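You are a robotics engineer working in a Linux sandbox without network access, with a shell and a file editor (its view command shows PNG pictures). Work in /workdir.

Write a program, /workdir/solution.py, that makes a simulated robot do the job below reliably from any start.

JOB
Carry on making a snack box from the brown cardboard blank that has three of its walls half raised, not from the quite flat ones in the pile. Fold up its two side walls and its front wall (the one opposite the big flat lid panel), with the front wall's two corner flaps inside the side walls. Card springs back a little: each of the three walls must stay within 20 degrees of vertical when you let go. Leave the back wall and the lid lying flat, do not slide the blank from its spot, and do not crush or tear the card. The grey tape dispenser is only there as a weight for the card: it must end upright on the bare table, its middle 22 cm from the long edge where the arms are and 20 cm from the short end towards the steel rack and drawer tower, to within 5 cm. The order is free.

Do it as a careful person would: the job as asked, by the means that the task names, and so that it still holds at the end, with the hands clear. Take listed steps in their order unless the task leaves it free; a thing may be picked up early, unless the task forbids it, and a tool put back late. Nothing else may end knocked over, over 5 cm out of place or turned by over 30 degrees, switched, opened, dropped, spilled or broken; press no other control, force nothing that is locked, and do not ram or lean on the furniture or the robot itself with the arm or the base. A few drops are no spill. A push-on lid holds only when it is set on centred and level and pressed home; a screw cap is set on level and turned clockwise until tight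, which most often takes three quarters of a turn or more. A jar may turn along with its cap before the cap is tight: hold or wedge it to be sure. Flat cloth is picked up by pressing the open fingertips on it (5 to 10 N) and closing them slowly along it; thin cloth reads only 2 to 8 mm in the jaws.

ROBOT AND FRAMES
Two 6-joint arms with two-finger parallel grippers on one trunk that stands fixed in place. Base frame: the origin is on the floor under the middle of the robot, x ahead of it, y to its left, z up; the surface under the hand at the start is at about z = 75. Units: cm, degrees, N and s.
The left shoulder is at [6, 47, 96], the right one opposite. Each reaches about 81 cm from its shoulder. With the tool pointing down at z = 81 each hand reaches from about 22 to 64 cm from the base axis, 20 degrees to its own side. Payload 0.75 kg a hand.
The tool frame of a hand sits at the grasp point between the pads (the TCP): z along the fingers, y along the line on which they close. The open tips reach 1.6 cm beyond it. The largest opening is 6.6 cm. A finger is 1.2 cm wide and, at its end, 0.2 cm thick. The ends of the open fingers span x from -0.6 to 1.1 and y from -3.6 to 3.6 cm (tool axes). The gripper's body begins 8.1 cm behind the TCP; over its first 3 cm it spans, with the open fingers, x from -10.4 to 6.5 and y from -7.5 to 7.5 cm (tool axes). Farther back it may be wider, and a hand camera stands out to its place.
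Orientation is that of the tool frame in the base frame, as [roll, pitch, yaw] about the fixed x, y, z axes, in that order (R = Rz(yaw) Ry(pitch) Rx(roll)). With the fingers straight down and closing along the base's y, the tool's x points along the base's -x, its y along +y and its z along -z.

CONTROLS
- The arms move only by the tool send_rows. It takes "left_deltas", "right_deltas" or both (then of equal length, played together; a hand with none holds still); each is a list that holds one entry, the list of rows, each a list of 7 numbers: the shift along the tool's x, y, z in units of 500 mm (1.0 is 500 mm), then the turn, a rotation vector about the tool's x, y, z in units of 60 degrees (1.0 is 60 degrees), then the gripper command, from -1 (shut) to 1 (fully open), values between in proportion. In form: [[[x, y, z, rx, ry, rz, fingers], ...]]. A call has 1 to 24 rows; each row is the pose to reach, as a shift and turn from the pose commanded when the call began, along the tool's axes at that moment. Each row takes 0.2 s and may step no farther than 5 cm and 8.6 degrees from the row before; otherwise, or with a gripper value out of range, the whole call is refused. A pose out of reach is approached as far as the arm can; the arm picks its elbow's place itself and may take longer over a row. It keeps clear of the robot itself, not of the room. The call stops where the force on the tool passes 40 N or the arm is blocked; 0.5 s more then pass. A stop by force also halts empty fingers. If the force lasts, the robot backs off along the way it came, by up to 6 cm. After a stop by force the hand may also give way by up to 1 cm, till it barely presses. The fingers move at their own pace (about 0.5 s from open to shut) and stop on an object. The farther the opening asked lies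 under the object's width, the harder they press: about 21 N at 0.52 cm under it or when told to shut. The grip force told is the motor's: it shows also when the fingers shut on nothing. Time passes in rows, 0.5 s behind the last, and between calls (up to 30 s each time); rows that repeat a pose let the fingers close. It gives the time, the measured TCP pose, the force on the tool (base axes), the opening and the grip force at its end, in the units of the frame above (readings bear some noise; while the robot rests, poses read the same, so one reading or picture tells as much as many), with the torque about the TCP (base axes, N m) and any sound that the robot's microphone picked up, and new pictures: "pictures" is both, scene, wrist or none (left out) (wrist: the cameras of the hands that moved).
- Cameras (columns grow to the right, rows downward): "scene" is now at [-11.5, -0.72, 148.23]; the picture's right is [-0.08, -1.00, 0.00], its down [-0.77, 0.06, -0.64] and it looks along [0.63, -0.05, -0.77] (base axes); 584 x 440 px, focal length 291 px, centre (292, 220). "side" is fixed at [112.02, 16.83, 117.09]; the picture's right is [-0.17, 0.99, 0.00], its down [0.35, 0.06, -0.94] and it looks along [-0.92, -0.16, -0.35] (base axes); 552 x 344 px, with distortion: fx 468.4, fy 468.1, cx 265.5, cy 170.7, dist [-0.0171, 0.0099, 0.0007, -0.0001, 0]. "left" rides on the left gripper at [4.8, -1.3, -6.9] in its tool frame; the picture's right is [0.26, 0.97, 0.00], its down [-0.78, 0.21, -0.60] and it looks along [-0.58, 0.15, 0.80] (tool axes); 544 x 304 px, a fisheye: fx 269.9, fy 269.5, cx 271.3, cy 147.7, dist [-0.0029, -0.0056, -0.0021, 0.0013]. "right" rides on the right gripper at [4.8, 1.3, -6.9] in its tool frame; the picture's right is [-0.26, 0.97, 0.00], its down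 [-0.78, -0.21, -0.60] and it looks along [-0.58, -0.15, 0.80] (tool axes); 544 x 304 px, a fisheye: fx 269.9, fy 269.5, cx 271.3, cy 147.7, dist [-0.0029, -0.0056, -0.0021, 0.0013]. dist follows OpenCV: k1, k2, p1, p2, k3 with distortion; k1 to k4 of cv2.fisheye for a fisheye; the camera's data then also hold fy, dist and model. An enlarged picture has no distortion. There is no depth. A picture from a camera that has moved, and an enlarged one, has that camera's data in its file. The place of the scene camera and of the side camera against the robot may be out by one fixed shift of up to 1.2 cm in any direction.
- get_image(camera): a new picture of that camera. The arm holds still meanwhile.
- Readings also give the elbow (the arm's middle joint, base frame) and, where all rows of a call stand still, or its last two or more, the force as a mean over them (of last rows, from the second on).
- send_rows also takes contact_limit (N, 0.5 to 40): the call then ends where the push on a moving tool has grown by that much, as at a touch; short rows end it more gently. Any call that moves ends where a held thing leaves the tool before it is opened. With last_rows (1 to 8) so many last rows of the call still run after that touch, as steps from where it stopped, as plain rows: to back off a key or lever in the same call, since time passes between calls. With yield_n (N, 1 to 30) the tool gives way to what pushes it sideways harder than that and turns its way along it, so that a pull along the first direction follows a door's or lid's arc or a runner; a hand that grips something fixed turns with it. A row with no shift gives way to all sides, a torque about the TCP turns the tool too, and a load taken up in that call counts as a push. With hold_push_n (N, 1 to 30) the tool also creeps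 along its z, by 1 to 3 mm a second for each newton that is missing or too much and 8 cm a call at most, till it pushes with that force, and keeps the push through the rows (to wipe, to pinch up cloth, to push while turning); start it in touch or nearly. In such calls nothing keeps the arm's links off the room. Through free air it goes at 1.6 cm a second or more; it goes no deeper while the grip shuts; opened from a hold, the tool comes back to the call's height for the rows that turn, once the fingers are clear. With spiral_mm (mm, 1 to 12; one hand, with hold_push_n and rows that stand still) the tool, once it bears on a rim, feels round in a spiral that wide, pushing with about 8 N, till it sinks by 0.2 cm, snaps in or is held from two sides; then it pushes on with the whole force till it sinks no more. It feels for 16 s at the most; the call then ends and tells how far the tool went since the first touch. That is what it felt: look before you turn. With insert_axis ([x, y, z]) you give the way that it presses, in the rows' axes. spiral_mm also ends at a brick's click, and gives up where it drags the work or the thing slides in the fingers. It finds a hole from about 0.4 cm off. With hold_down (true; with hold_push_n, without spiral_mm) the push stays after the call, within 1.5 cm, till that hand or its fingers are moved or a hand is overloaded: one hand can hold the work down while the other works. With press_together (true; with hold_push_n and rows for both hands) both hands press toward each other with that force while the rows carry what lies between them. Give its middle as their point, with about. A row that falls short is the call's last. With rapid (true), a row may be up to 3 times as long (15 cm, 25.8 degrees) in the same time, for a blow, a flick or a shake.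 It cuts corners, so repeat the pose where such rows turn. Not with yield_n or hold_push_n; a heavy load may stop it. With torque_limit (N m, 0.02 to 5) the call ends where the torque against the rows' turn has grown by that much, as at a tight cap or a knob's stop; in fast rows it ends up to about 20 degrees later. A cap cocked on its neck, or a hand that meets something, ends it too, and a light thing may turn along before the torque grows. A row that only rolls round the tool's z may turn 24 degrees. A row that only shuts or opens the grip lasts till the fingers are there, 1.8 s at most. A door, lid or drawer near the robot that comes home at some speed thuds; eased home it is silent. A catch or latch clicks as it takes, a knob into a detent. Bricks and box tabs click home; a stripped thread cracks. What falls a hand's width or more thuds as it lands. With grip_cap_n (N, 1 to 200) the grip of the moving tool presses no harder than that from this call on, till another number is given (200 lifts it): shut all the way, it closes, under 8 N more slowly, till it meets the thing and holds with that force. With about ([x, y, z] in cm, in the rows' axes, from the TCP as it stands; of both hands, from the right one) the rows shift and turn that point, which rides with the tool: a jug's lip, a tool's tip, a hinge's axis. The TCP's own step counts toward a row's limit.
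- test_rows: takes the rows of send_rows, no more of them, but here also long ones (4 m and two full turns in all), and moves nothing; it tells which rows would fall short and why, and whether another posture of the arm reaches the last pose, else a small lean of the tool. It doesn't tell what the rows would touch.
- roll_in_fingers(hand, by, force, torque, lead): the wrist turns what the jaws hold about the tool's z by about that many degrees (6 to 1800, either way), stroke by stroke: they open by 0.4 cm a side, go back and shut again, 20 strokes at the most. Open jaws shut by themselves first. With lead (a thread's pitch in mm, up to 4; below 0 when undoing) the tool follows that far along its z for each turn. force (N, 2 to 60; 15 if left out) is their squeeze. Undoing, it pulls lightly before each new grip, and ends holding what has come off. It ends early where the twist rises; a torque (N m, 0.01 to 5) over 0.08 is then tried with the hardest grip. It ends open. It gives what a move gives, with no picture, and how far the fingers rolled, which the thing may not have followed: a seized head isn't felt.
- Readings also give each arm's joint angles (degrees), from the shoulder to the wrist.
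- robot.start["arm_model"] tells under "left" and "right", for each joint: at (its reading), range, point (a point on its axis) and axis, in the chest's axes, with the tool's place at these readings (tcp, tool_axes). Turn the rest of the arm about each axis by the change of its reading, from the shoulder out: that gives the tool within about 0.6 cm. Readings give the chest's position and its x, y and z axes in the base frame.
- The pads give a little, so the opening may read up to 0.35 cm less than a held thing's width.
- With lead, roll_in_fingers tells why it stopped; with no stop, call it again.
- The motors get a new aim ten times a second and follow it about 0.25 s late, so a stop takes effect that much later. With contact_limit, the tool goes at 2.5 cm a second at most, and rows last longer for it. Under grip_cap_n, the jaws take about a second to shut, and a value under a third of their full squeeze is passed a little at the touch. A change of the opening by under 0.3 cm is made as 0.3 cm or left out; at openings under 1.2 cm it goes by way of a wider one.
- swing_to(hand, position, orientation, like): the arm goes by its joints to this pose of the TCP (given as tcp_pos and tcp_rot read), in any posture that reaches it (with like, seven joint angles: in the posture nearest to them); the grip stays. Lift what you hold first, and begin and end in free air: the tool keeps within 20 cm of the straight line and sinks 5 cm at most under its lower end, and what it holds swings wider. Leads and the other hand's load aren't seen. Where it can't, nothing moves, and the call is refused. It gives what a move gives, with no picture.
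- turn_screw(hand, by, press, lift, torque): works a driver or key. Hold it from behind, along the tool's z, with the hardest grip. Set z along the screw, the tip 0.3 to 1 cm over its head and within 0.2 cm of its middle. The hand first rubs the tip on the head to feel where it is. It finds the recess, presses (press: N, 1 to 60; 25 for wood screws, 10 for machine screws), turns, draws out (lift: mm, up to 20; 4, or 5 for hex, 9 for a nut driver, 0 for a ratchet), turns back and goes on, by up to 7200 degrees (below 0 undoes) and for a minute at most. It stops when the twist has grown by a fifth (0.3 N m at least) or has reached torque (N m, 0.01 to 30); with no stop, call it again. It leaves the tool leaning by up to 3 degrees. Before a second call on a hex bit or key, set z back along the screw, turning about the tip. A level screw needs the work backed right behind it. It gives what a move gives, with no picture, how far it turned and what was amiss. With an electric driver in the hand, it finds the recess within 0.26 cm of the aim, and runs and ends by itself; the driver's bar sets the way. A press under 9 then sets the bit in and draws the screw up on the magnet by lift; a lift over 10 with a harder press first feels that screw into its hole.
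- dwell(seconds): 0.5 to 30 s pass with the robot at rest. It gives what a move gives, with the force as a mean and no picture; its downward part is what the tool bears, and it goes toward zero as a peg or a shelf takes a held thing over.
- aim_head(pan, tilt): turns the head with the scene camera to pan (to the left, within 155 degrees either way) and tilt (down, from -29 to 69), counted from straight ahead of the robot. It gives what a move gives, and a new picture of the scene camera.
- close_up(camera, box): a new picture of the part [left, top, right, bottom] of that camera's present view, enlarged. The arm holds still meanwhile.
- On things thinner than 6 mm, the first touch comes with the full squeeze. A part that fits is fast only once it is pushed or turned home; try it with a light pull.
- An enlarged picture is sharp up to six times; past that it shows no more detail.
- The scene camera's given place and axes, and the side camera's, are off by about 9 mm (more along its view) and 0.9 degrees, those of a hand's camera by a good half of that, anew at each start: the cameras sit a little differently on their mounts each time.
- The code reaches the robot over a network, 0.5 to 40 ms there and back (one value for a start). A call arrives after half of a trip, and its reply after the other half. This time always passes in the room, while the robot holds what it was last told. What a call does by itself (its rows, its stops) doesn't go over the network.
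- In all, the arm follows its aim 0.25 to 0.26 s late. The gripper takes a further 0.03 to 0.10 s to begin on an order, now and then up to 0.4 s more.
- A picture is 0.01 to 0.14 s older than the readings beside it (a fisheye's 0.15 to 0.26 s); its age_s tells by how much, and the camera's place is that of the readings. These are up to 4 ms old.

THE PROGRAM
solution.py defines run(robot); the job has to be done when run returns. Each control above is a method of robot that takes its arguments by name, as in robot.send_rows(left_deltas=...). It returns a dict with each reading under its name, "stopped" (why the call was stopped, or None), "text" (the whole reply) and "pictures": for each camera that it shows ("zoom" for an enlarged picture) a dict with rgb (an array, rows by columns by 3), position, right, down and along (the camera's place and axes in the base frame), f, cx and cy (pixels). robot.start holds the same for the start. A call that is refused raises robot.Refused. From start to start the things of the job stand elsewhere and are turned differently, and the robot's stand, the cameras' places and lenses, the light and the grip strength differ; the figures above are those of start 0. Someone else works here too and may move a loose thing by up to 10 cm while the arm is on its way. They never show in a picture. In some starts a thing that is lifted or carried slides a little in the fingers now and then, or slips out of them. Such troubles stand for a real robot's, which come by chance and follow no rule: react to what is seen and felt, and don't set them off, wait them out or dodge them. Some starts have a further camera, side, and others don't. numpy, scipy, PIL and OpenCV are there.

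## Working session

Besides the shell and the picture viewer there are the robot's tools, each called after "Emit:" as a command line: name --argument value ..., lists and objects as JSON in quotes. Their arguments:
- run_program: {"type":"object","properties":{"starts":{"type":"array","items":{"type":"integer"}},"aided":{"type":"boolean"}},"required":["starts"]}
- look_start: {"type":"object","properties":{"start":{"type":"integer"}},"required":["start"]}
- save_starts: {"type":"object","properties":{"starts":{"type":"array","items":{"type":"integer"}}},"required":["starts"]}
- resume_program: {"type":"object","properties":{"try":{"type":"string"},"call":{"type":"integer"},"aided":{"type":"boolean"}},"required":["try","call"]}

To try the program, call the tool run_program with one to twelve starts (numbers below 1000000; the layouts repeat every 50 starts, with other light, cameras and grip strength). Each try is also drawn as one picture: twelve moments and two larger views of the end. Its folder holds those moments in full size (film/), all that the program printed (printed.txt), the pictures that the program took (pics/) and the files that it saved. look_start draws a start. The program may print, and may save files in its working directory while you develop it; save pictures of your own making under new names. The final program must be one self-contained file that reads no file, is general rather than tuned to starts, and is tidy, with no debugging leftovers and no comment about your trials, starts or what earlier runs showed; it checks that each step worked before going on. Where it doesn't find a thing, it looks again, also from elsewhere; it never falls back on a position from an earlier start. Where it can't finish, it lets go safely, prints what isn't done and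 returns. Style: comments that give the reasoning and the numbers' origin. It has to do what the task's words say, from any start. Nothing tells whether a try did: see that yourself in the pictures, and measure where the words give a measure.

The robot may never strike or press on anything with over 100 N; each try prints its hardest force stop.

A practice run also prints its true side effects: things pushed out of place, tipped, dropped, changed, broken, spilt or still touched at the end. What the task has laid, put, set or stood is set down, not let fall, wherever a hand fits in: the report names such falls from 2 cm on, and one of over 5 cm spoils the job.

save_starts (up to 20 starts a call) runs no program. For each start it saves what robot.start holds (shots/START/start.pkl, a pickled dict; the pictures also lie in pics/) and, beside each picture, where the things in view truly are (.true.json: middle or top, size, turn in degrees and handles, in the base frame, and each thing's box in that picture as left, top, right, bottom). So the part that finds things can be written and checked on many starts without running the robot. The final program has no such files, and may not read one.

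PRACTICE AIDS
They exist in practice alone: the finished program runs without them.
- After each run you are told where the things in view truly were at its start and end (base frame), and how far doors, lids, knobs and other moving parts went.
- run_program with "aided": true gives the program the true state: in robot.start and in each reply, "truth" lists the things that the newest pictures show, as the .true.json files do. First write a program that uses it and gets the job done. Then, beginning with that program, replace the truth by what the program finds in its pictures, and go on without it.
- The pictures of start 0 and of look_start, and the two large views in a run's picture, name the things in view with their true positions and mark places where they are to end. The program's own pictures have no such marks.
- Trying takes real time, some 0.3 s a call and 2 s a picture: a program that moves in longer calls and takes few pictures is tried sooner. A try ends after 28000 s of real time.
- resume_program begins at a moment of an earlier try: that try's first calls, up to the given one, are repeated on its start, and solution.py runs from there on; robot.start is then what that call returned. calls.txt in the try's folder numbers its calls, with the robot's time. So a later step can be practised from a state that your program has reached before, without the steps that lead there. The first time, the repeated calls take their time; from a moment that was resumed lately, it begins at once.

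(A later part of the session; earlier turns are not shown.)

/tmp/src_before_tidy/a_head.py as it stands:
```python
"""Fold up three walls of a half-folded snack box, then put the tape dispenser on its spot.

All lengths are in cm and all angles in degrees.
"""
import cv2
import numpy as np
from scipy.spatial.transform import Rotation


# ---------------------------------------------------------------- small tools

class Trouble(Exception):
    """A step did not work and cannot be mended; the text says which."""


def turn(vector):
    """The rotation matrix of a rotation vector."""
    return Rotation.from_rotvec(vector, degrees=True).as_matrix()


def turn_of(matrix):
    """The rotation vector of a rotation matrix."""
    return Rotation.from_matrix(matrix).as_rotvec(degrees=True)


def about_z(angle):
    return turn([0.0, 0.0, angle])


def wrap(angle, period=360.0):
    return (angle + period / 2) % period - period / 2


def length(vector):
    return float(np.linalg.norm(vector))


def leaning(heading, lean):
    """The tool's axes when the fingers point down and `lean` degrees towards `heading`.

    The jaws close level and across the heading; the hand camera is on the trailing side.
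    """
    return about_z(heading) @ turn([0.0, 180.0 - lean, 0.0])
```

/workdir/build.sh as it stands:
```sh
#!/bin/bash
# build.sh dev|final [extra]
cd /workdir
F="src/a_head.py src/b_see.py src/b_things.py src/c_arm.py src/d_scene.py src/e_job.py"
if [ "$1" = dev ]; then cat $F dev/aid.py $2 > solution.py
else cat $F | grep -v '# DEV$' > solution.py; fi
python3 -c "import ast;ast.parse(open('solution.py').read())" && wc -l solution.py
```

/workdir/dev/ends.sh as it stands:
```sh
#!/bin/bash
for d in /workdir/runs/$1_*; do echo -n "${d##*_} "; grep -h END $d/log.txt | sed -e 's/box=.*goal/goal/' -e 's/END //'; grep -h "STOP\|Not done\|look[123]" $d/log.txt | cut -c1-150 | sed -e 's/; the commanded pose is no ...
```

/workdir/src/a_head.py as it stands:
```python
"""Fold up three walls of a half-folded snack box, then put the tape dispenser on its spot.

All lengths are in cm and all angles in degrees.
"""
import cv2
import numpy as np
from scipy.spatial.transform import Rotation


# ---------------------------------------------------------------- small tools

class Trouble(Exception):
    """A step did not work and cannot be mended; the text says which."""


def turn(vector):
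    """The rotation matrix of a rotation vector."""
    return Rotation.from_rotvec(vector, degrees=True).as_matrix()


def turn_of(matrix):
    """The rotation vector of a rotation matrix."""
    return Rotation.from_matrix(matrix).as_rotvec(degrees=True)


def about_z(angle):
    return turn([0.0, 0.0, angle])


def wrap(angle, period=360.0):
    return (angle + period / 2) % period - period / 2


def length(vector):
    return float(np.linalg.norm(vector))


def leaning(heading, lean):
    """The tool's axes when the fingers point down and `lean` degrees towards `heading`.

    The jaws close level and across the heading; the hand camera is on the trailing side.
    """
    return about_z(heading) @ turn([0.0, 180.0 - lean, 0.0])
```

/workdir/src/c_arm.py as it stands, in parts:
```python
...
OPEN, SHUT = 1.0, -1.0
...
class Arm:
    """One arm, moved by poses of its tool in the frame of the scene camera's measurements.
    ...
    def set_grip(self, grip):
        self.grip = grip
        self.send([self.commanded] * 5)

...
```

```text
truly, at the start (base frame, cm): left wall middle [48.0, -0.1, 77.7], turned to 54.9 degrees (shut 90.0, open 0.0); right wall middle [48.0, -19.9, 77.7], turned to 54.9 degrees (shut 90.0, open 0.0); front wall middle [40.0, -10.0, 77.9], turned to 55.0 degrees (shut 90.0, open 0.0); tape dispenser middle [54.0, -10.0, 78.7], turned 0.0 degrees; packing table's front top [38.0, 2.0, 75.0], turned -90.0 degrees; front right corner flap middle [42.4, -17.8, 79.6], turned to 90.0 degrees (shut 90.0, open 0.0); front right locking tongue middle [44.5, -20.5, 78.6], turned to -0.0 degrees (shut 25.0, open 0.0); back right locking tongue middle [51.5, -20.5, 78.6], turned to -0.0 degrees (shut 25.0, open 0.0); half-folded box middle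 [48.0, -10.0, 75.0], turned 180.0 degrees; back right corner flap middle [57.3, -20.5, 75.1], turned to 0.1 degrees (shut 90.0, open 0.0); front left corner flap middle [42.4, -2.2, 79.6], turned to 90.0 degrees (shut 90.0, open 0.0); front left locking tongue middle [44.5, 0.5, 78.6], turned to -0.0 degrees (shut 25.0, open 0.0); back wall middle [57.5, -10.0, 75.0], turned to 0.0 degrees (shut 90.0, open 0.0); back left locking tongue middle [51.5, 0.5, 78.6], turned to -0.0 degrees (shut 25.0, open 0.0); right lid skirt middle [66.7, -20.5, 75.0], turned to 0.0 degrees (shut 90.0, open 0.0); kitchen scale tare button middle [52.9, 14.5, 76.9], slid to -0.0 (shut 0.0, open 0.2)
truly, at the end (base frame, cm): left wall middle [48.0, -1.3, 78.3], turned to 79.0 degrees (shut 90.0, open 0.0); right wall middle [47.9, -18.5, 78.3], turned to 81.4 degrees (shut 90.0, open 0.0); front wall middle [41.4, -9.9, 78.5], turned to 80.9 degrees (shut 90.0, open 0.0); tape dispenser middle [45.1, 15.8, 78.6], turned 89.0 degrees; packing table's front top [38.0, 2.0, 75.0], turned -90.0 degrees; front right locking tongue middle [44.4, -18.6, 79.4], turned to -0.0 degrees (shut 25.0, open 0.0); front right corner flap middle [44.2, -17.6, 79.0], turned to 94.0 degrees (shut 90.0, open 0.0); back right locking tongue middle [51.4, -18.6, 79.4], turned to -0.0 degrees (shut 25.0, open 0.0); kitchen scale tare button middle [52.9, 14.5, 76.9], slid to -0.0 (shut 0.0, open 0.2); back right corner flap middle [57.2, -20.5, 75.1], turned to 0.0 degrees (shut 90.0, open 0.0); half-folded box middle [47.9, -10.0, 75.0], turned 180.0 degrees; kitchen scale middle [61.5, 20.0, 75.9], turned -90.0 degrees
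truly, parts that move: left wall turns from 90 (shut) to 0 (open) degrees: 54.9 at the start, 54.9 to 88.9 on the way, 79 at the end; right wall turns from 90 (shut) to 0 (open) degrees: 54.9 at the start, 54.9 to 90.6 on the way, 81.4 at the end; front wall turns from 90 (shut) to 0 (open) degrees: 55 at the start, 55 to 90.1 on the way, 80.9 at the end; front right corner flap turns from 90 (shut) to 0 (open) degrees: 90 at the start, 90 to 94.4 on the way, 94 at the end; front right locking tongue turns from 25 (shut) to 0 (open) degrees: -0 at the start, -0 to -0 on the way, -0 at the end; back right locking tongue turns from 25 (shut) to 0 (open) degrees: -0 at the start, -0 to -0 on the way, -0 at the end; back right corner flap turns from 90 (shut) to 0 (open) degrees: 0.1 at the start, 0 to 0.1 on the way, 0 at the end; front left corner flap turns from 90 (shut) to 0 (open) degrees: 90 at the start, 90 to 90 on the way, 90 at the end

start 67: the program ran to its end; ended at 168 s after 101 calls; force stops 0; side effects: none; picture: runs/025_start67/film.png
truly, at the start (base frame, cm): left wall middle [48.0, -0.1, 77.7], turned to 54.9 degrees (shut 90.0, open 0.0); right wall middle [48.0, -19.9, 77.7], turned to 54.9 degrees (shut 90.0, open 0.0); front wall middle [40.0, -10.0, 77.9], turned to 55.0 degrees (shut 90.0, open 0.0); tape dispenser middle [54.0, -10.0, 78.7], turned 0.0 degrees; packing table's front top [38.0, 2.0, 75.0], turned -90.0 degrees; front right locking tongue middle [44.5, -20.5, 78.6], turned to -0.0 degrees (shut 25.0, open 0.0); back right locking tongue middle [51.5, -20.5, 78.6], turned to -0.0 degrees (shut 25.0, open 0.0); front right corner flap middle [42.4, -17.8, 79.6], turned to 90.0 degrees (shut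 90.0, open 0.0); front left locking tongue middle [44.5, 0.5, 78.6], turned to -0.0 degrees (shut 25.0, open 0.0); front left corner flap middle [42.4, -2.2, 79.6], turned to 90.0 degrees (shut 90.0, open 0.0); back left locking tongue middle [51.5, 0.5, 78.6], turned to -0.0 degrees (shut 25.0, open 0.0); back right corner flap middle [57.3, -20.5, 75.1], turned to 0.1 degrees (shut 90.0, open 0.0); kitchen scale tare button middle [55.4, 22.8, 76.9], slid to -0.0 (shut 0.0, open 0.2); half-folded box middle [48.0, -10.0, 75.0], turned 180.0 degrees; back left corner flap middle [57.3, 0.5, 75.1], turned to 0.1 degrees (shut 90.0, open 0.0); right lid skirt middle [66.7, -20.5, 75.0], turned to 0.0 degrees (shut 90.0, open 0.0)
truly, at the end (base frame, cm): left wall middle [48.0, -1.4, 78.3], turned to 80.2 degrees (shut 90.0, open 0.0); right wall middle [48.0, -18.6, 78.3], turned to 78.9 degrees (shut 90.0, open 0.0); front wall middle [41.6, -10.0, 78.5], turned to 82.5 degrees (shut 90.0, open 0.0); tape dispenser middle [44.9, 15.9, 78.6], turned 90.0 degrees; packing table's front top [38.0, 2.0, 75.0], turned -90.0 degrees; front right locking tongue middle [44.5, -18.8, 79.4], turned to -0.0 degrees (shut 25.0, open 0.0); front right corner flap middle [44.5, -17.8, 78.9], turned to 90.0 degrees (shut 90.0, open 0.0); back right locking tongue middle [51.5, -18.8, 79.4], turned to -0.0 degrees (shut 25.0, open 0.0); kitchen scale tare button middle [55.4, 22.8, 76.9], slid to -0.0 (shut 0.0, open 0.2); back right corner flap middle [57.3, -20.5, 75.1], turned to 0.0 degrees (shut 90.0, open 0.0); half-folded box middle [48.0, -10.0, 75.0], turned 180.0 degrees; kitchen scale middle [64.0, 28.3, 75.9], turned -90.0 degrees; front left corner flap middle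 [44.5, -2.1, 78.9], turned to 90.0 degrees (shut 90.0, open 0.0); front left locking tongue middle [44.5, -1.2, 79.4], turned to -0.0 degrees (shut 25.0, open 0.0)
truly, parts that move: left wall turns from 90 (shut) to 0 (open) degrees: 54.9 at the start, 54.9 to 89.3 on the way, 80.2 at the end; right wall turns from 90 (shut) to 0 (open) degrees: 54.9 at the start, 54.9 to 88.4 on the way, 78.9 at the end; front wall turns from 90 (shut) to 0 (open) degrees: 55 at the start, 55 to 90.9 on the way, 82.5 at the end; front right locking tongue turns from 25 (shut) to 0 (open) degrees: -0 at the start, -0 to -0 on the way, -0 at the end; back right locking tongue turns from 25 (shut) to 0 (open) degrees: -0 at the start, -0 to -0 on the way, -0 at the end; front right corner flap turns from 90 (shut) to 0 (open) degrees: 90 at the start, 90 to 90 on the way, 90 at the end; front left locking tongue turns from 25 (shut) to 0 (open) degrees: -0 at the start, -0 to -0 on the way, -0 at the end; front left corner flap turns from 90 (shut) to 0 (open) degrees: 90 at the start, 90 to 90 on the way, 90 at the end

start 68: the program ran to its end; ended at 198 s after 119 calls; force stops 0; side effects: none; picture: runs/025_start68/film.png
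truly, at the start (base frame, cm): left wall middle [48.0, -0.1, 77.7], turned to 55.0 degrees (shut 90.0, open 0.0); right wall middle [48.0, -19.9, 77.7], turned to 54.6 degrees (shut 90.0, open 0.0); front wall middle [40.0, -10.0, 77.9], turned to 54.7 degrees (shut 90.0, open 0.0); tape dispenser middle [54.0, -10.0, 78.7], turned 0.0 degrees; packing table's front top [38.0, 2.0, 75.0], turned -90.0 degrees; front right corner flap middle [42.4, -17.8, 79.6], turned to 90.0 degrees (shut 90.0, open 0.0); front right locking tongue middle [44.5, -20.6, 78.6], turned to -0.0 degrees (shut 25.0, open 0.0); back right locking tongue middle [51.5, -20.6, 78.6], turned to -0.0 degrees (shut 25.0, open 0.0); front left corner flap middle [42.4, -2.2, 79.6], turned to 90.0 degrees (shut 90.0, open 0.0); front left locking tongue middle [44.5, 0.5, 78.7], turned to -0.0 degrees (shut 25.0, open 0.0); half-folded box middle [48.0, -10.0, 75.0], turned -180.0 degrees; kitchen scale tare button middle [45.0, 14.5, 76.9], slid to -0.0 (shut 0.0, open 0.2); back left locking tongue middle [51.5, 0.5, 78.7], turned to -0.0 degrees (shut 25.0, open 0.0); back right corner flap middle [57.3, -20.5, 75.3], turned to 5.4 degrees (shut 90.0, open 0.0); back wall middle [57.5, -10.0, 75.0], turned to 0.0 degrees (shut 90.0, open 0.0); kitchen scale middle [53.6, 20.0, 75.9], turned -90.0 degrees
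truly, at the end (base frame, cm): left wall middle [48.0, -1.4, 78.3], turned to 78.6 degrees (shut 90.0, open 0.0); right wall middle [48.0, -18.6, 78.3], turned to 79.1 degrees (shut 90.0, open 0.0); front wall middle [41.5, -10.0, 78.5], turned to 81.9 degrees (shut 90.0, open 0.0); tape dispenser middle [41.8, 15.4, 78.6], turned 98.0 degrees; packing table's front top [38.0, 2.0, 75.0], turned -90.0 degrees; front right locking tongue middle [44.5, -18.9, 79.4], turned to -0.0 degrees (shut 25.0, open 0.0); front right corner flap middle [44.4, -17.9, 78.9], turned to 90.0 degrees (shut 90.0, open 0.0); back right locking tongue middle [51.5, -18.9, 79.4], turned to -0.0 degrees (shut 25.0, open 0.0); kitchen scale tare button middle [48.1, 14.0, 76.9], slid to -0.0 (shut 0.0, open 0.2); kitchen scale middle [55.9, 20.6, 75.9], turned -82.0 degrees; back right corner flap middle [57.3, -20.5, 75.2], turned to 4.2 degrees (shut 90.0, open 0.0); half-folded box middle [48.0, -10.0, 75.0], turned -180.0 degrees; front left corner flap middle [44.4, -2.2, 78.9], turned to 90.0 degrees (shut 90.0, open 0.0); front left locking tongue middle [44.5, -1.2, 79.4], turned to -0.0 degrees (shut 25.0, open 0.0)
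truly, parts that move: left wall turns from 90 (shut) to 0 (open) degrees: 55 at the start, 54.9 to 87.8 on the way, 78.6 at the end; right wall turns from 90 (shut) to 0 (open) degrees: 54.6 at the start, 54.6 to 88.5 on the way, 79.1 at the end; front wall turns from 90 (shut) to 0 (open) degrees: 54.7 at the start, 54.7 to 90.4 on the way, 81.9 at the end; front right corner flap turns from 90 (shut) to 0 (open) degrees: 90 at the start, 90 to 90 on the way, 90 at the end; front right locking tongue turns from 25 (shut) to 0 (open) degrees: -0 at the start, -0 to -0 on the way, -0 at the end; back right locking tongue turns from 25 (shut) to 0 (open) degrees: -0 at the start, -0 to -0 on the way, -0 at the end; front left corner flap turns from 90 (shut) to 0 (open) degrees: 90 at the start, 90 to 90 on the way, 90 at the end; front left locking tongue turns from 25 (shut) to 0 (open) degrees: -0 at the start, -0 to -0 on the way, -0 at the end

start 73: the program ran to its end; ended at 193 s after 114 calls; force stops 0; side effects: none; picture: runs/025_start73/film.png
truly, at the start (base frame, cm): left wall middle [48.0, -0.1, 77.7], turned to 54.9 degrees (shut 90.0, open 0.0); right wall middle [48.0, -19.9, 77.7], turned to 54.8 degrees (shut 90.0, open 0.0); front wall middle [40.0, -10.0, 77.9], turned to 54.8 degrees (shut 90.0, open 0.0); tape dispenser middle [54.0, -10.0, 78.7], turned 0.0 degrees; packing table's front top [38.0, 2.0, 75.0], turned -90.0 degrees; front right corner flap middle [42.4, -17.8, 79.6], turned to 90.0 degrees (shut 90.0, open 0.0); front right locking tongue middle [44.5, -20.5, 78.6], turned to -0.0 degrees (shut 25.0, open 0.0); front left corner flap middle [42.4, -2.2, 79.6], turned to 90.0 degrees (shut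 90.0, open 0.0); front left locking tongue middle [44.5, 0.5, 78.6], turned to -0.0 degrees (shut 25.0, open 0.0); back right locking tongue middle [51.5, -20.5, 78.6], turned to -0.0 degrees (shut 25.0, open 0.0); kitchen scale tare button middle [42.6, 14.5, 76.9], slid to -0.0 (shut 0.0, open 0.2); back left locking tongue middle [51.5, 0.5, 78.6], turned to -0.0 degrees (shut 25.0, open 0.0); back right corner flap middle [57.3, -20.5, 75.1], turned to 0.1 degrees (shut 90.0, open 0.0); half-folded box middle [48.0, -10.0, 75.0], turned 180.0 degrees; kitchen scale middle [51.2, 20.0, 75.9], turned -90.0 degrees; back wall middle [57.5, -10.0, 75.0], turned to 0.0 degrees (shut 90.0, open 0.0)
truly, at the end (base frame, cm): left wall middle [48.0, -1.4, 78.3], turned to 80.2 degrees (shut 90.0, open 0.0); right wall middle [48.0, -18.6, 78.3], turned to 79.3 degrees (shut 90.0, open 0.0); front wall middle [41.4, -10.0, 78.4], turned to 79.7 degrees (shut 90.0, open 0.0); tape dispenser middle [44.3, 12.7, 78.6], turned 165.0 degrees; packing table's front top [38.0, 2.0, 75.0], turned -90.0 degrees; kitchen scale tare button middle [42.3, 20.0, 76.9], slid to -0.0 (shut 0.0, open 0.2); front right locking tongue middle [44.5, -18.8, 79.4], turned to -0.0 degrees (shut 25.0, open 0.0); front right corner flap middle [44.3, -17.8, 79.0], turned to 90.0 degrees (shut 90.0, open 0.0); kitchen scale middle [52.1, 23.1, 75.9], turned -105.0 degrees; back right locking tongue middle [51.5, -18.8, 79.4], turned to -0.0 degrees (shut 25.0, open 0.0); back right corner flap middle [57.3, -20.5, 75.1], turned to 0.0 degrees (shut 90.0, open 0.0); half-folded box middle [48.0, -10.0, 75.0], turned 180.0 degrees
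truly, parts that move: left wall turns from 90 (shut) to 0 (open) degrees: 54.9 at the start, 54.8 to 88.9 on the way, 80.2 at the end; right wall turns from 90 (shut) to 0 (open) degrees: 54.8 at the start, 54.8 to 88.5 on the way, 79.3 at the end; front wall turns from 90 (shut) to 0 (open) degrees: 54.8 at the start, 54.8 to 88.5 on the way, 79.7 at the end; front right corner flap turns from 90 (shut) to 0 (open) degrees: 90 at the start, 90 to 90 on the way, 90 at the end; front right locking tongue turns from 25 (shut) to 0 (open) degrees: -0 at the start, -0 to -0 on the way, -0 at the end; front left corner flap turns from 90 (shut) to 0 (open) degrees: 90 at the start, 90 to 90 on the way, 90 at the end; front left locking tongue turns from 25 (shut) to 0 (open) degrees: -0 at the start, -0 to -0 on the way, -0 at the end; back right locking tongue turns from 25 (shut) to 0 (open) degrees: -0 at the start, -0 to -0 on the way, -0 at the end

start 78: the program ran to its end; ended at 202 s after 126 calls; force stops 0; side effects: none; picture: runs/025_start78/film.png
truly, at the start (base frame, cm): left wall middle [48.0, -0.1, 77.7], turned to 55.0 degrees (shut 90.0, open 0.0); right wall middle [48.0, -19.9, 77.7], turned to 54.7 degrees (shut 90.0, open 0.0); front wall middle [40.0, -10.0, 77.9], turned to 54.7 degrees (shut 90.0, open 0.0); tape dispenser middle [54.0, -10.0, 78.7], turned 0.0 degrees; packing table's front top [38.0, 2.0, 75.0], turned -90.0 degrees; front left corner flap middle [42.4, -2.2, 79.6], turned to 90.0 degrees (shut 90.0, open 0.0); front right corner flap middle [42.4, -17.8, 79.6], turned to 90.0 degrees (shut 90.0, open 0.0); front left locking tongue middle [44.5, 0.5, 78.7], turned to -0.0 degrees (shut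 25.0, open 0.0); front right locking tongue middle [44.5, -20.6, 78.6], turned to -0.0 degrees (shut 25.0, open 0.0); kitchen scale tare button middle [45.2, 14.5, 76.9], slid to -0.0 (shut 0.0, open 0.2); back left locking tongue middle [51.5, 0.5, 78.7], turned to -0.0 degrees (shut 25.0, open 0.0); back right locking tongue middle [51.5, -20.6, 78.6], turned to -0.0 degrees (shut 25.0, open 0.0); half-folded box middle [48.0, -10.0, 75.0], turned 180.0 degrees; kitchen scale middle [53.8, 20.0, 75.9], turned -90.0 degrees; back left corner flap middle [57.3, 0.5, 75.2], turned to 3.3 degrees (shut 90.0, open 0.0); back right corner flap middle [57.3, -20.5, 75.3], turned to 5.3 degrees (shut 90.0, open 0.0)
truly, at the end (base frame, cm): left wall middle [48.0, -1.4, 78.3], turned to 79.8 degrees (shut 90.0, open 0.0); right wall middle [48.0, -18.6, 78.3], turned to 80.4 degrees (shut 90.0, open 0.0); front wall middle [41.5, -10.0, 78.5], turned to 82.2 degrees (shut 90.0, open 0.0); tape dispenser middle [42.1, 15.3, 78.6], turned 98.0 degrees; packing table's front top [38.0, 2.0, 75.0], turned -90.0 degrees; front right locking tongue middle [44.5, -18.7, 79.4], turned to -0.0 degrees (shut 25.0, open 0.0); front right corner flap middle [44.4, -17.8, 78.9], turned to 90.0 degrees (shut 90.0, open 0.0); back right locking tongue middle [51.5, -18.7, 79.4], turned to -0.0 degrees (shut 25.0, open 0.0); kitchen scale tare button middle [48.2, 14.0, 76.9], slid to -0.0 (shut 0.0, open 0.2); kitchen scale middle [56.0, 20.5, 75.9], turned -83.0 degrees; back right corner flap middle [57.3, -20.5, 75.3], turned to 4.3 degrees (shut 90.0, open 0.0); half-folded box middle [48.0, -10.0, 75.0], turned 180.0 degrees
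truly, parts that move: left wall turns from 90 (shut) to 0 (open) degrees: 55 at the start, 54.9 to 88.6 on the way, 79.8 at the end; right wall turns from 90 (shut) to 0 (open) degrees: 54.7 at the start, 54.6 to 89.6 on the way, 80.4 at the end; front wall turns from 90 (shut) to 0 (open) degrees: 54.7 at the start, 54.7 to 90.8 on the way, 82.2 at the end; front left corner flap turns from 90 (shut) to 0 (open) degrees: 90 at the start, 90 to 90 on the way, 90 at the end; front right corner flap turns from 90 (shut) to 0 (open) degrees: 90 at the start, 90 to 90 on the way, 90 at the end; front left locking tongue turns from 25 (shut) to 0 (open) degrees: -0 at the start, -0 to -0 on the way, -0 at the end; front right locking tongue turns from 25 (shut) to 0 (open) degrees: -0 at the start, -0 to -0 on the way, -0 at the end; kitchen scale tare button slides from 0 (shut) to 2 (open) mm: -0 at the start, -0 to -0 on the way, -0 at the end

start 83: the program ran to its end; ended at 167 s after 99 calls; force stops 0; side effects: none; picture: runs/025_start83/film.png
truly, at the start (base frame, cm): left wall middle [48.0, -0.1, 77.7], turned to 54.9 degrees (shut 90.0, open 0.0); right wall middle [48.0, -19.9, 77.7], turned to 54.9 degrees (shut 90.0, open 0.0); front wall middle [40.0, -10.0, 77.9], turned to 55.0 degrees (shut 90.0, open 0.0); tape dispenser middle [54.0, -10.0, 78.7], turned 0.0 degrees; packing table's front top [38.0, 2.0, 75.0], turned -90.0 degrees; front right locking tongue middle [44.5, -20.5, 78.6], turned to -0.0 degrees (shut 25.0, open 0.0); back right locking tongue middle [51.5, -20.5, 78.6], turned to -0.0 degrees (shut 25.0, open 0.0); front right corner flap middle [42.4, -17.8, 79.6], turned to 90.0 degrees (shut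 90.0, open 0.0); front left corner flap middle [42.4, -2.2, 79.6], turned to 90.0 degrees (shut 90.0, open 0.0); front left locking tongue middle [44.5, 0.5, 78.6], turned to -0.0 degrees (shut 25.0, open 0.0); back right corner flap middle [57.3, -20.5, 75.1], turned to 0.1 degrees (shut 90.0, open 0.0); back left locking tongue middle [51.5, 0.5, 78.6], turned to -0.0 degrees (shut 25.0, open 0.0); half-folded box middle [48.0, -10.0, 75.0], turned -180.0 degrees; right lid skirt middle [66.7, -20.5, 75.0], turned to 0.0 degrees (shut 90.0, open 0.0); kitchen scale tare button middle [55.4, 22.4, 76.9], slid to -0.0 (shut 0.0, open 0.2); back wall middle [57.5, -10.0, 75.0], turned to 0.0 degrees (shut 90.0, open 0.0)
truly, at the end (base frame, cm): left wall middle [48.0, -1.4, 78.3], turned to 79.2 degrees (shut 90.0, open 0.0); right wall middle [48.0, -18.7, 78.3], turned to 78.7 degrees (shut 90.0, open 0.0); front wall middle [41.4, -10.1, 78.5], turned to 80.9 degrees (shut 90.0, open 0.0); tape dispenser middle [44.8, 15.8, 78.6], turned 90.0 degrees; packing table's front top [38.0, 2.0, 75.0], turned -90.0 degrees; front right locking tongue middle [44.5, -18.9, 79.4], turned to -0.0 degrees (shut 25.0, open 0.0); front right corner flap middle [44.3, -17.9, 79.0], turned to 90.0 degrees (shut 90.0, open 0.0); back right locking tongue middle [51.5, -18.9, 79.4], turned to -0.0 degrees (shut 25.0, open 0.0); kitchen scale tare button middle [55.4, 22.4, 76.9], slid to -0.0 (shut 0.0, open 0.2); back right corner flap middle [57.3, -20.6, 75.1], turned to 0.0 degrees (shut 90.0, open 0.0); half-folded box middle [48.0, -10.1, 75.0], turned 180.0 degrees; kitchen scale middle [64.0, 27.9, 75.9], turned -90.0 degrees
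truly, parts that move: left wall turns from 90 (shut) to 0 (open) degrees: 54.9 at the start, 54.9 to 88.4 on the way, 79.2 at the end; right wall turns from 90 (shut) to 0 (open) degrees: 54.9 at the start, 54.9 to 88.2 on the way, 78.7 at the end; front wall turns from 90 (shut) to 0 (open) degrees: 55 at the start, 55 to 89.3 on the way, 80.9 at the end; front right locking tongue turns from 25 (shut) to 0 (open) degrees: -0 at the start, -0 to -0 on the way, -0 at the end; back right locking tongue turns from 25 (shut) to 0 (open) degrees: -0 at the start, -0 to -0 on the way, -0 at the end; front right corner flap turns from 90 (shut) to 0 (open) degrees: 90 at the start, 90 to 90 on the way, 90 at the end; front left corner flap turns from 90 (shut) to 0 (open) degrees: 90 at the start, 90 to 90 on the way, 90 at the end; front left locking tongue turns from 25 (shut) to 0 (open) degrees: -0 at the start, -0 to -0 on the way, -0 at the end
```

```bash
cd /workdir && dev/ends.sh 025; grep -h "shut\|gap 0\.\|gap -" runs/025_*/log.txt | cut -c1-90 | head -50
```

```text
start109 t=194 calls 115 stops 0 Fmax 28 pitch 19 seen [81.0, 80.0, 81.0] F=80.3 R=79.5 L=81.5 goal 0.67 scale 0.00/0 box 0.10
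start57 t=171 calls 102 stops 0 Fmax 23 pitch 23 seen [81.0, 81.0, 82.0] F=80.8 R=80.7 L=81.8 goal 0.20 scale 0.00/0 box 0.10
start60 t=165 calls 99 stops 0 Fmax 26 pitch 22 seen [82.0, 82.0, 81.0] F=81.3 R=80.9 L=81.6 goal 0.51 scale 0.00/0 box 0.10
start61 t=170 calls 105 stops 0 Fmax 25 pitch 13 seen [81.0, 82.0, 81.0] F=81.0 R=81.3 L=81.2 goal 0.32 scale 0.00/0 box 0.10
start64 t=216 calls 130 stops 1 Fmax 32 pitch 24 seen [81.0, 82.0, 79.0] F=80.9 R=81.4 L=79.0 goal 0.22 scale 0.00/0 box 0.10
     [65] STOP right stopped in row 10 (right hand): the held thing left the tool at [58.01 -8.71 87.48] slack 
start67 t=166 calls 101 stops 0 Fmax 26 pitch 23 seen [83.0, 79.0, 80.0] F=82.5 R=78.9 L=80.2 goal 0.14 scale 0.00/0 box 0.00
start68 t=197 calls 119 stops 0 Fmax 25 pitch 21 seen [82.0, 79.0, 79.0] F=81.9 R=79.1 L=78.6 goal 3.26 scale 2.38/8 box 0.00
start73 t=192 calls 114 stops 0 Fmax 25 pitch 24 seen [80.0, 80.0, 80.0] F=79.7 R=79.3 L=80.2 goal 3.37 scale 3.23/-15 box 0.00
start78 t=201 calls 126 stops 0 Fmax 23 pitch 19 seen [82.0, 81.0, 80.0] F=82.2 R=80.4 L=79.8 goal 2.98 scale 2.26/7 box 0.00
start79 t=220 calls 134 stops 0 Fmax 27 pitch 16 seen [83.0, 80.0, 81.0] F=82.5 R=79.8 L=81.7 goal 3.32 scale 3.28/-16 box 0.00
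start82 t=168 calls 102 stops 0 Fmax 25 pitch 22 seen [81.0, 81.0, 80.0] F=80.7 R=80.7 L=79.5 goal 0.67 scale 0.00/0 box 0.00
start83 t=165 calls 99 stops 0 Fmax 25 pitch 24 seen [81.0, 79.0, 79.0] F=80.9 R=78.7 L=79.2 goal 0.28 scale 0.00/0 box 0.10
[16] pushed front miss [-0.1  -0.05 -0.12] lean 25 slack 10.8 F 20 gap 0.00 F=89.1 R=54.9 
[29] pushed right miss [-0.11 -0.04 -0.04] lean 25 slack 11.2 F 21 gap 0.00 F=80.9 R=89.4 
[43] pushed left miss [-0.01  0.09 -0.01] lean 35 slack 7.8 F 24 gap 0.00 F=80.7 R=80.2 L=
[56] pushed left miss [ 0.05  0.05 -0.13] lean 35 slack 7.5 F 24 gap 0.00 F=80.6 R=80.1 L=
[76] shut miss [0.17 0.1  0.24] lean 60 slack 5.8 F 2 gap 1.86 F=80.4 R=79.5 L=81.6 box=[5
[99] shut miss [ 0.01  0.12 -0.  ] lean 35 slack 24.6 F 12 gap 1.89 F=80.3 R=79.5 L=81.5 b
[15] pushed front miss [-0.   -0.   -0.04] lean 25 slack 17.5 F 16 gap 0.00 F=89.4 R=54.9 
[28] pushed right miss [-0.01 -0.04 -0.01] lean 25 slack 17.8 F 17 gap 0.00 F=81.1 R=90.0 
[42] pushed left miss [ 0.14 -0.01  0.01] lean 35 slack 8.3 F 21 gap 0.00 F=81.0 R=80.9 L=
[61] shut miss [-0.05  0.04 -0.01] lean 34 slack 8.6 F 23 gap 1.88 F=80.8 R=80.8 L=81.9 bo
[86] shut miss [ 0.1  -0.06  0.12] lean 20 slack 20.4 F 12 gap 1.88 F=80.8 R=80.7 L=81.8 b
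[15] pushed front miss [-0.01 -0.01 -0.1 ] lean 25 slack 18.0 F 16 gap 0.00 F=90.1 R=54.9 
[28] pushed right miss [ 0.03 -0.02 -0.01] lean 25 slack 18.3 F 15 gap 0.00 F=82.0 R=89.9 
[41] pushed left miss [ 0.06 -0.13 -0.01] lean 30 slack 6.9 F 24 gap 0.00 F=81.8 R=81.0 L=
[60] shut miss [-0.02 -0.06  0.02] lean 34 slack 8.9 F 8 gap 1.87 F=81.3 R=80.9 L=81.6 box
[83] shut miss [0.08 0.04 0.12] lean 20 slack 20.7 F 16 gap 1.87 F=81.3 R=80.9 L=81.6 box=
[15] pushed front miss [ 0.08 -0.01 -0.05] lean 25 slack 21.7 F 14 gap 0.00 F=89.4 R=54.9 
[28] pushed right miss [-0.02  0.07  0.05] lean 25 slack 20.3 F 13 gap 0.00 F=81.4 R=89.6 
[41] pushed left miss [-0.23 -0.11  0.03] lean 50 slack 8.8 F 16 gap 0.00 F=81.2 R=81.5 L=
[63] shut miss [-0.27 -0.1  -0.36] lean 20 slack 8.5 F 7 gap 1.88 F=81.1 R=81.4 L=81.3 box
[89] shut miss [-0.13  0.2   0.25] lean 35 slack 22.0 F 11 gap 1.91 F=81.0 R=81.3 L=81.2 b
[15] pushed front miss [-0.06  0.03 -0.01] lean 25 slack 17.6 F 16 gap 0.00 F=90.1 R=54.9 
[30] pushed right miss [-0.15  0.05 -0.07] lean 25 slack 17.8 F 17 gap 0.00 F=81.8 R=90.6 
[44] pushed left miss [ 0.03 -0.05 -0.13] lean 30 slack 7.1 F 22 gap 0.00 F=81.6 R=82.3 L=
[63] shut miss [0.01 0.06 0.  ] lean 34 slack 8.2 F 19 gap 1.89 F=81.5 R=82.2 L=80.0 box=[
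[65] stage [58.01 -8.71 87.48] lean 35 slack 5.4 F 8 gap 0.00 F=81.0 R=81.8 L=79.4 box=[48
[65] stage [58.01 -8.71 87.48] lean 35 slack 5.4 F 8 gap 0.00 F=81.0 R=81.8 L=79.4 box=[48
[65] stage [58.01 -8.71 87.48] lean 35 slack 5.4 F 8 gap 0.00 F=81.0 R=81.8 L=79.4 box=[48
[66] down [58.3  -8.89 87.67] lean 35 slack 5.4 F 22 gap 0.00 F=81.0 R=81.8 L=79.4 box=[48
[80] shut miss [0.05 0.2  0.08] lean 46 slack 8.2 F 18 gap 1.89 F=81.0 R=81.4 L=79.0 box=[
[115] shut miss [0.18 0.18 0.13] lean 20 slack 15.4 F 2 gap 1.89 F=80.9 R=81.4 L=79.0 box=
[16] pushed front miss [-0.03 -0.06 -0.09] lean 25 slack 17.9 F 16 gap 0.00 F=90.9 R=54.9 
[29] pushed right miss [-0.02 -0.09  0.07] lean 25 slack 17.9 F 14 gap 0.00 F=82.9 R=88.4 
[43] pushed left miss [-0.06 -0.   -0.05] lean 30 slack 7.4 F 24 gap 0.00 F=82.8 R=79.3 L=
[62] shut miss [ 0.05  0.1  -0.02] lean 35 slack 8.6 F 14 gap 1.87 F=82.6 R=79.0 L=80.3 bo
[85] shut miss [ 0.02 -0.07 -0.05] lean 20 slack 20.9 F 13 gap 1.87 F=82.5 R=78.9 L=80.2 b
[16] pushed front miss [-0.06  0.02 -0.09] lean 25 slack 17.5 F 17 gap 0.00 F=90.4 R=54.6 
[29] pushed right miss [-0.   -0.05  0.04] lean 25 slack 17.3 F 14 gap 0.00 F=82.2 R=88.5 
[42] pushed left miss [0.04 0.04 0.01] lean 30 slack 6.8 F 25 gap 0.00 F=82.0 R=79.3 L=87.
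[63] pushed scale 2.4 miss [-0.06 -0.45 -0.15] lean 20 slack 16.8 F 21 gap 0.00 F=82.0 R=7
[77] shut miss [ 0.01 -0.03 -0.16] lean 35 slack 8.2 F 21 gap 1.88 F=81.9 R=79.1 L=78.6 bo
[102] shut miss [-0.02 -0.18  0.14] lean 20 slack 20.7 F 5 gap 1.90 F=81.9 R=79.1 L=78.6 b
[15] pushed front miss [-0.01  0.06 -0.08] lean 25 slack 16.8 F 17 gap 0.00 F=88.5 R=54.8 
[28] pushed right miss [-0.04 -0.01  0.08] lean 25 slack 16.7 F 16 gap 0.00 F=80.1 R=88.5 
[42] pushed left miss [-0.02 -0.07 -0.12] lean 25 slack 5.7 F 24 gap 0.00 F=79.9 R=79.5 L=
[61] pushed scale 3.1 miss [-0.55  0.07  0.04] lean 20 slack 17.9 F 12 gap 0.00 F=79.8 R=7
[74] shut miss [0.13 0.01 0.11] lean 40 slack 8.6 F 19 gap 1.88 F=79.8 R=79.4 L=80.3 box=[
[98] shut miss [-0.18  0.08  0.04] lean 20 slack 22.4 F 10 gap 1.88 F=79.7 R=79.3 L=80.2 b
[15] pushed front miss [-0.06  0.02 -0.1 ] lean 25 slack 17.7 F 16 gap 0.00 F=90.8 R=54.6 
[32] pushed right miss [ 0.02 -0.01 -0.05] lean 25 slack 17.8 F 16 gap 0.00 F=82.5 R=89.6 
```

View /workdir/runs/025_start79/film.png

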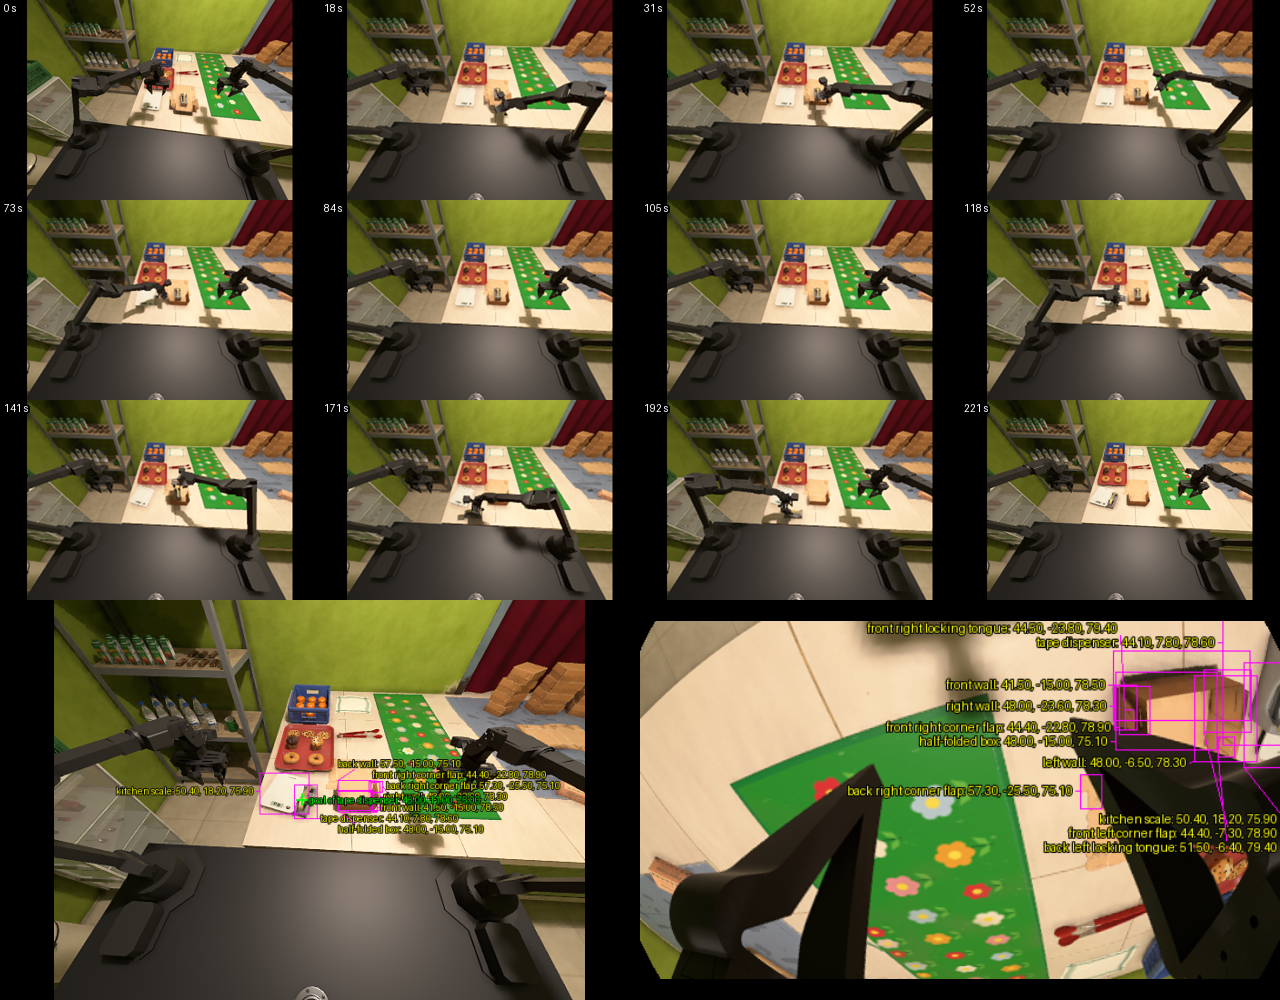

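```bash
cd /workdir && sed -n '/\[63\]/,$p' runs/025_start64/log.txt | cut -c1-220; echo; grep -h -A6 "stage.*gap 0\.\|held thing" runs/019_start35/log.txt | cut -c1-220 | head -12
```

```text
[63] shut miss [0.01 0.06 0.  ] lean 34 slack 8.2 F 19 gap 1.89 F=81.5 R=82.2 L=80.0 box=[48.0,-10.0,75.0],180.0,0 disp=[54.0,-10.0,78.7],0.0,0 scale=[61.5,20.0,75.9],-90.0,0
[64] stage [55.5  -9.07 82.52] lean 34 slack 7.8 F 15 gap 1.89 F=81.5 R=82.1 L=79.9 box=[48.0,-10.0,75.0],-180.0,0 disp=[54.4,-9.9,79.4],0.0,0 scale=[61.5,20.0,75.9],-90.0,0
[65] STOP right stopped in row 10 (right hand): the held thing left the tool; the commanded pose is now the measured one at [58.01 -8.71 87.48] slack 5.4 F 8
[65] stage [58.01 -8.71 87.48] lean 35 slack 5.4 F 8 gap 0.00 F=81.0 R=81.8 L=79.4 box=[48.0,-10.2,75.0],-180.0,0 disp=[56.4,-9.7,78.7],-3.0,0 scale=[61.5,20.0,75.9],-90.0,0
[65] stage [58.01 -8.71 87.48] lean 35 slack 5.4 F 8 gap 0.00 F=81.0 R=81.8 L=79.4 box=[48.0,-10.2,75.0],-180.0,0 disp=[56.4,-9.7,78.7],-3.0,0 scale=[61.5,20.0,75.9],-90.0,0
[65] stage [58.01 -8.71 87.48] lean 35 slack 5.4 F 8 gap 0.00 F=81.0 R=81.8 L=79.4 box=[48.0,-10.2,75.0],-180.0,0 disp=[56.4,-9.7,78.7],-3.0,0 scale=[61.5,20.0,75.9],-90.0,0
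[66] down [58.3  -8.89 87.67] lean 35 slack 5.4 F 22 gap 0.00 F=81.0 R=81.8 L=79.4 box=[48.0,-10.2,75.0],-180.0,0 disp=[56.4,-9.7,78.7],-3.0,0 scale=[61.5,20.0,75.9],-90.0,0
[71] found dispenser look0 0.57 [57.22 -8.96 -2.48] err [ 0.02 -0.06  0.35]
[73] found scale look0 0.66 [62.06 20.69  0.21] err [-0.15 -0.12  0.04]
[75] sight right dispenser miss [ 0.06 -0.12 -0.15  0.57 -0.07  0.38] sup 0.53 0.59 mount 0.77 sd [0.21 0.21 0.21]
[78] sight right dispenser miss [ 0.09  0.02  0.04 -0.11 -0.12  0.18] sup 0.56 0.59 mount 0.77 sd [0.2  0.23 0.22]
[80] shut miss [0.05 0.2  0.08] lean 46 slack 8.2 F 18 gap 1.89 F=81.0 R=81.4 L=79.0 box=[48.0,-10.0,75.0],180.0,0 disp=[56.4,-9.6,78.7],-3.0,0 scale=[61.5,20.0,75.9],-90.0,0
[81] stage [57.89 -8.88 82.69] lean 45 slack 7.6 F 13 gap 1.86 F=80.9 R=81.4 L=79.0 box=[47.9,-10.0,75.0],180.0,0 disp=[57.1,-9.6,79.6],-4.0,0 scale=[61.5,20.0,75.9],-90.0,0
[82] stage [62.24 -8.99 91.39] lean 44 slack 3.7 F 16 gap 1.86 F=80.9 R=81.4 L=79.0 box=[47.9,-10.0,75.0],180.0,0 disp=[61.3,-9.8,88.3],-3.0,1 scale=[61.5,20.0,75.9],-90.0,0
[84] stage [34.57 16.42 91.38] lean 45 slack 3.7 F 22 gap 1.89 F=80.9 R=81.4 L=79.0 box=[47.9,-10.0,75.0],180.0,0 disp=[33.8,15.7,88.0],91.0,2 scale=[61.5,20.0,75.9],-90.0,0
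[85] stage [33.18 14.   83.19] lean 46 slack 7.4 F 26 gap 1.89 F=80.9 R=81.4 L=79.0 box=[47.9,-10.0,75.0],180.0,0 disp=[32.4,13.5,79.0],91.0,3 scale=[61.5,20.0,75.9],-90.0,0
[86] stage [32.95 13.61 82.65] lean 47 slack 8.2 F 27 gap 1.89 F=80.9 R=81.4 L=79.0 box=[47.9,-10.0,75.0],180.0,0 disp=[32.1,12.9,78.6],91.0,0 scale=[61.5,20.0,75.9],-90.0,0
[88] down [33.01 13.69 82.65] lean 46 slack 7.9 F 32 gap 1.89 F=80.9 R=81.4 L=79.0 box=[47.9,-10.0,75.0],180.0,0 disp=[32.2,13.0,78.6],91.0,0 scale=[61.5,20.0,75.9],-90.0,0
[94] found dispenser look0 0.63 [32.98 13.73 90.91] err [ 0.05  0.   -0.25]
[96] found scale look0 0.66 [62.06 20.7   0.24] err [-0.14 -0.12  0.07]
[98] sight left dispenser miss [-0.55  0.5  -0.06 -0.2  -1.62  0.59] sup 0.49 0.55 mount 0.66 sd [0.28 0.29 0.22]
[101] sight left dispenser miss [ 0.45 -0.37  0.05  0.05  0.71  0.31] sup 0.29 0.05 mount 0.66 sd [0.21 0.2  0.19]
[105] found dispenser look0 0.57 [40.35  8.95 94.32] err [0.01 0.   0.15]
[107] found scale look0 0.66 [62.06 20.69  0.19] err [-0.15 -0.13  0.03]
[109] sight left dispenser miss [ 0.58 -0.32 -0.03 -0.56  0.72 -0.3 ] sup 0.57 0.59 mount 0.69 sd [0.21 0.2  0.2 ]
[112] sight left dispenser miss [ 0.08 -0.1  -0.05  0.14  0.67 -0.12] sup 0.57 0.62 mount 0.69 sd [0.22 0.2  0.2 ]
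[115] shut miss [0.18 0.18 0.13] lean 20 slack 15.4 F 2 gap 1.89 F=80.9 R=81.4 L=79.0 box=[47.9,-10.0,75.0],180.0,0 disp=[39.8,8.2,78.7],94.0,1 scale=[61.5,20.0,75.9],-90.0,0
[118] slid [43.91 16.88 90.08] [44.   17.75 81.99] lean 19 slack 16.6 F 14 gap 1.86 F=80.9 R=81.4 L=79.0 box=[47.9,-10.0,75.0],180.0,0 disp=[43.4,16.0,78.6],89.0,0 scale=[61.5,20.0,75.9],-90.0,0
[119] slid [45.62 16.61 90.15] [45.67 17.47 81.95] lean 19 slack 15.1 F 19 gap 1.86 F=80.9 R=81.4 L=79.0 box=[47.9,-10.0,75.0],180.0,0 disp=[45.1,15.8,78.6],89.0,0 scale=[61.5,20.0,75.9],-90.0,0
[119] target [45.72 16.63 90.19] [45.67 17.47 81.95] lean 19 slack 15.1 F 19 gap 1.86 F=80.9 R=81.4 L=79.0 box=[47.9,-10.0,75.0],180.0,0 disp=[45.1,15.8,78.6],89.0,0 scale=[61.5,20.0,75.9],-90.0,0
[120] down [45.73 17.52 81.95] lean 19 slack 14.9 F 13 gap 1.86 F=80.9 R=81.4 L=79.0 box=[47.9,-10.0,75.0],180.0,0 disp=[45.2,15.8,78.6],89.0,0 scale=[61.5,20.0,75.9],-90.0,0
[126] found dispenser look0 0.62 [45.91 16.61 89.47] err [0.09 0.05 0.31]
[128] found scale look0 0.67 [62.1  20.69  0.18] err [-0.11 -0.13  0.01]
[130] found blank look0 0.60 [48.64 -9.2  -0.09] err [-0.05  0.02 -0.26]
Done.
END t=216 calls 130 stops 1 Fmax 32 pitch 24 seen [81.0, 82.0, 79.0] F=80.9 R=81.4 L=79.0 box=[47.9,-10.0,75.0],180.0,0 disp=[45.1,15.8,78.6],89.0,0 scale=[61.5,20.0,75.9],-90.0,0 goal 0.22 scale 0.00/0 box 0.10

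[65] STOP right stopped in row 7 (right hand): the held thing left the tool; the commanded pose is now the measured one at [61.03 -6.88 86.25] slack 5.7 F 2
[65] stage [61.03 -6.88 86.25] lean 51 slack 5.7 F 2 gap 0.00 F=79.0 R=79.9 L=79.4 box=[53.0,-10.0,75.0],-180.0,0 disp=[60.9,-9.5,78.7],1.0,0 scale=[63.9,20.0,75.9],-90.0,0
[70] found dispenser look0 0.57 [60.23 -6.89  0.66] err [ 0.05 -0.01 -0.45]
[72] found scale look0 0.64 [63.04 22.56  0.1 ] err [-0.08 -0.08 -0.01]
[74] sight right dispenser miss [-0.04 -0.01 -0.12 -0.04 -0.13 -0.06] sup 0.42 0.40 mount 0.65 sd [0.18 0.22 0.22]
[77] sight right dispenser miss [-0.   -0.06 -0.03  0.01 -0.21 -0.24] sup 0.49 0.52 mount 0.65 sd [0.18 0.22 0.22]
[79] shut miss [ 0.03  0.13 -0.08] lean 60 slack 7.8 F 16 gap 1.87 F=78.9 R=79.7 L=79.0 box=[53.0,-9.9,75.0],-180.0,0 disp=[60.9,-9.4,78.7],1.0,0 scale=[63.9,20.0,75.9],-90.0,0
[80] stage [60.48 -6.55 81.93] lean 59 slack 7.3 F 11 gap 1.87 F=78.9 R=79.6 L=79.0 box=[53.0,-9.8,75.0],-180.0,0 disp=[61.5,-9.1,79.4],1.0,1 scale=[63.9,20.0,75.9],-90.0,0
```

```bash
cd /workdir && cat > dev/slip.py <<'EOF'
_follow=Arm.follow; _n=[0]
def follow(self,path,**kw):
    if kw.get('ease') and not _n[0]:
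        _n[0]=1
        _follow(self,path[:int(0.5*len(path))])
        self.load=0; self.set_grip(OPEN); self.set_grip(SHUT); self.aim=self.joints
        return 'emulated slip'
    return _follow(self,path,**kw)
Arm.follow=follow
EOF
./build.sh dev dev/slip.py
```

```text
1254 solution.py
```

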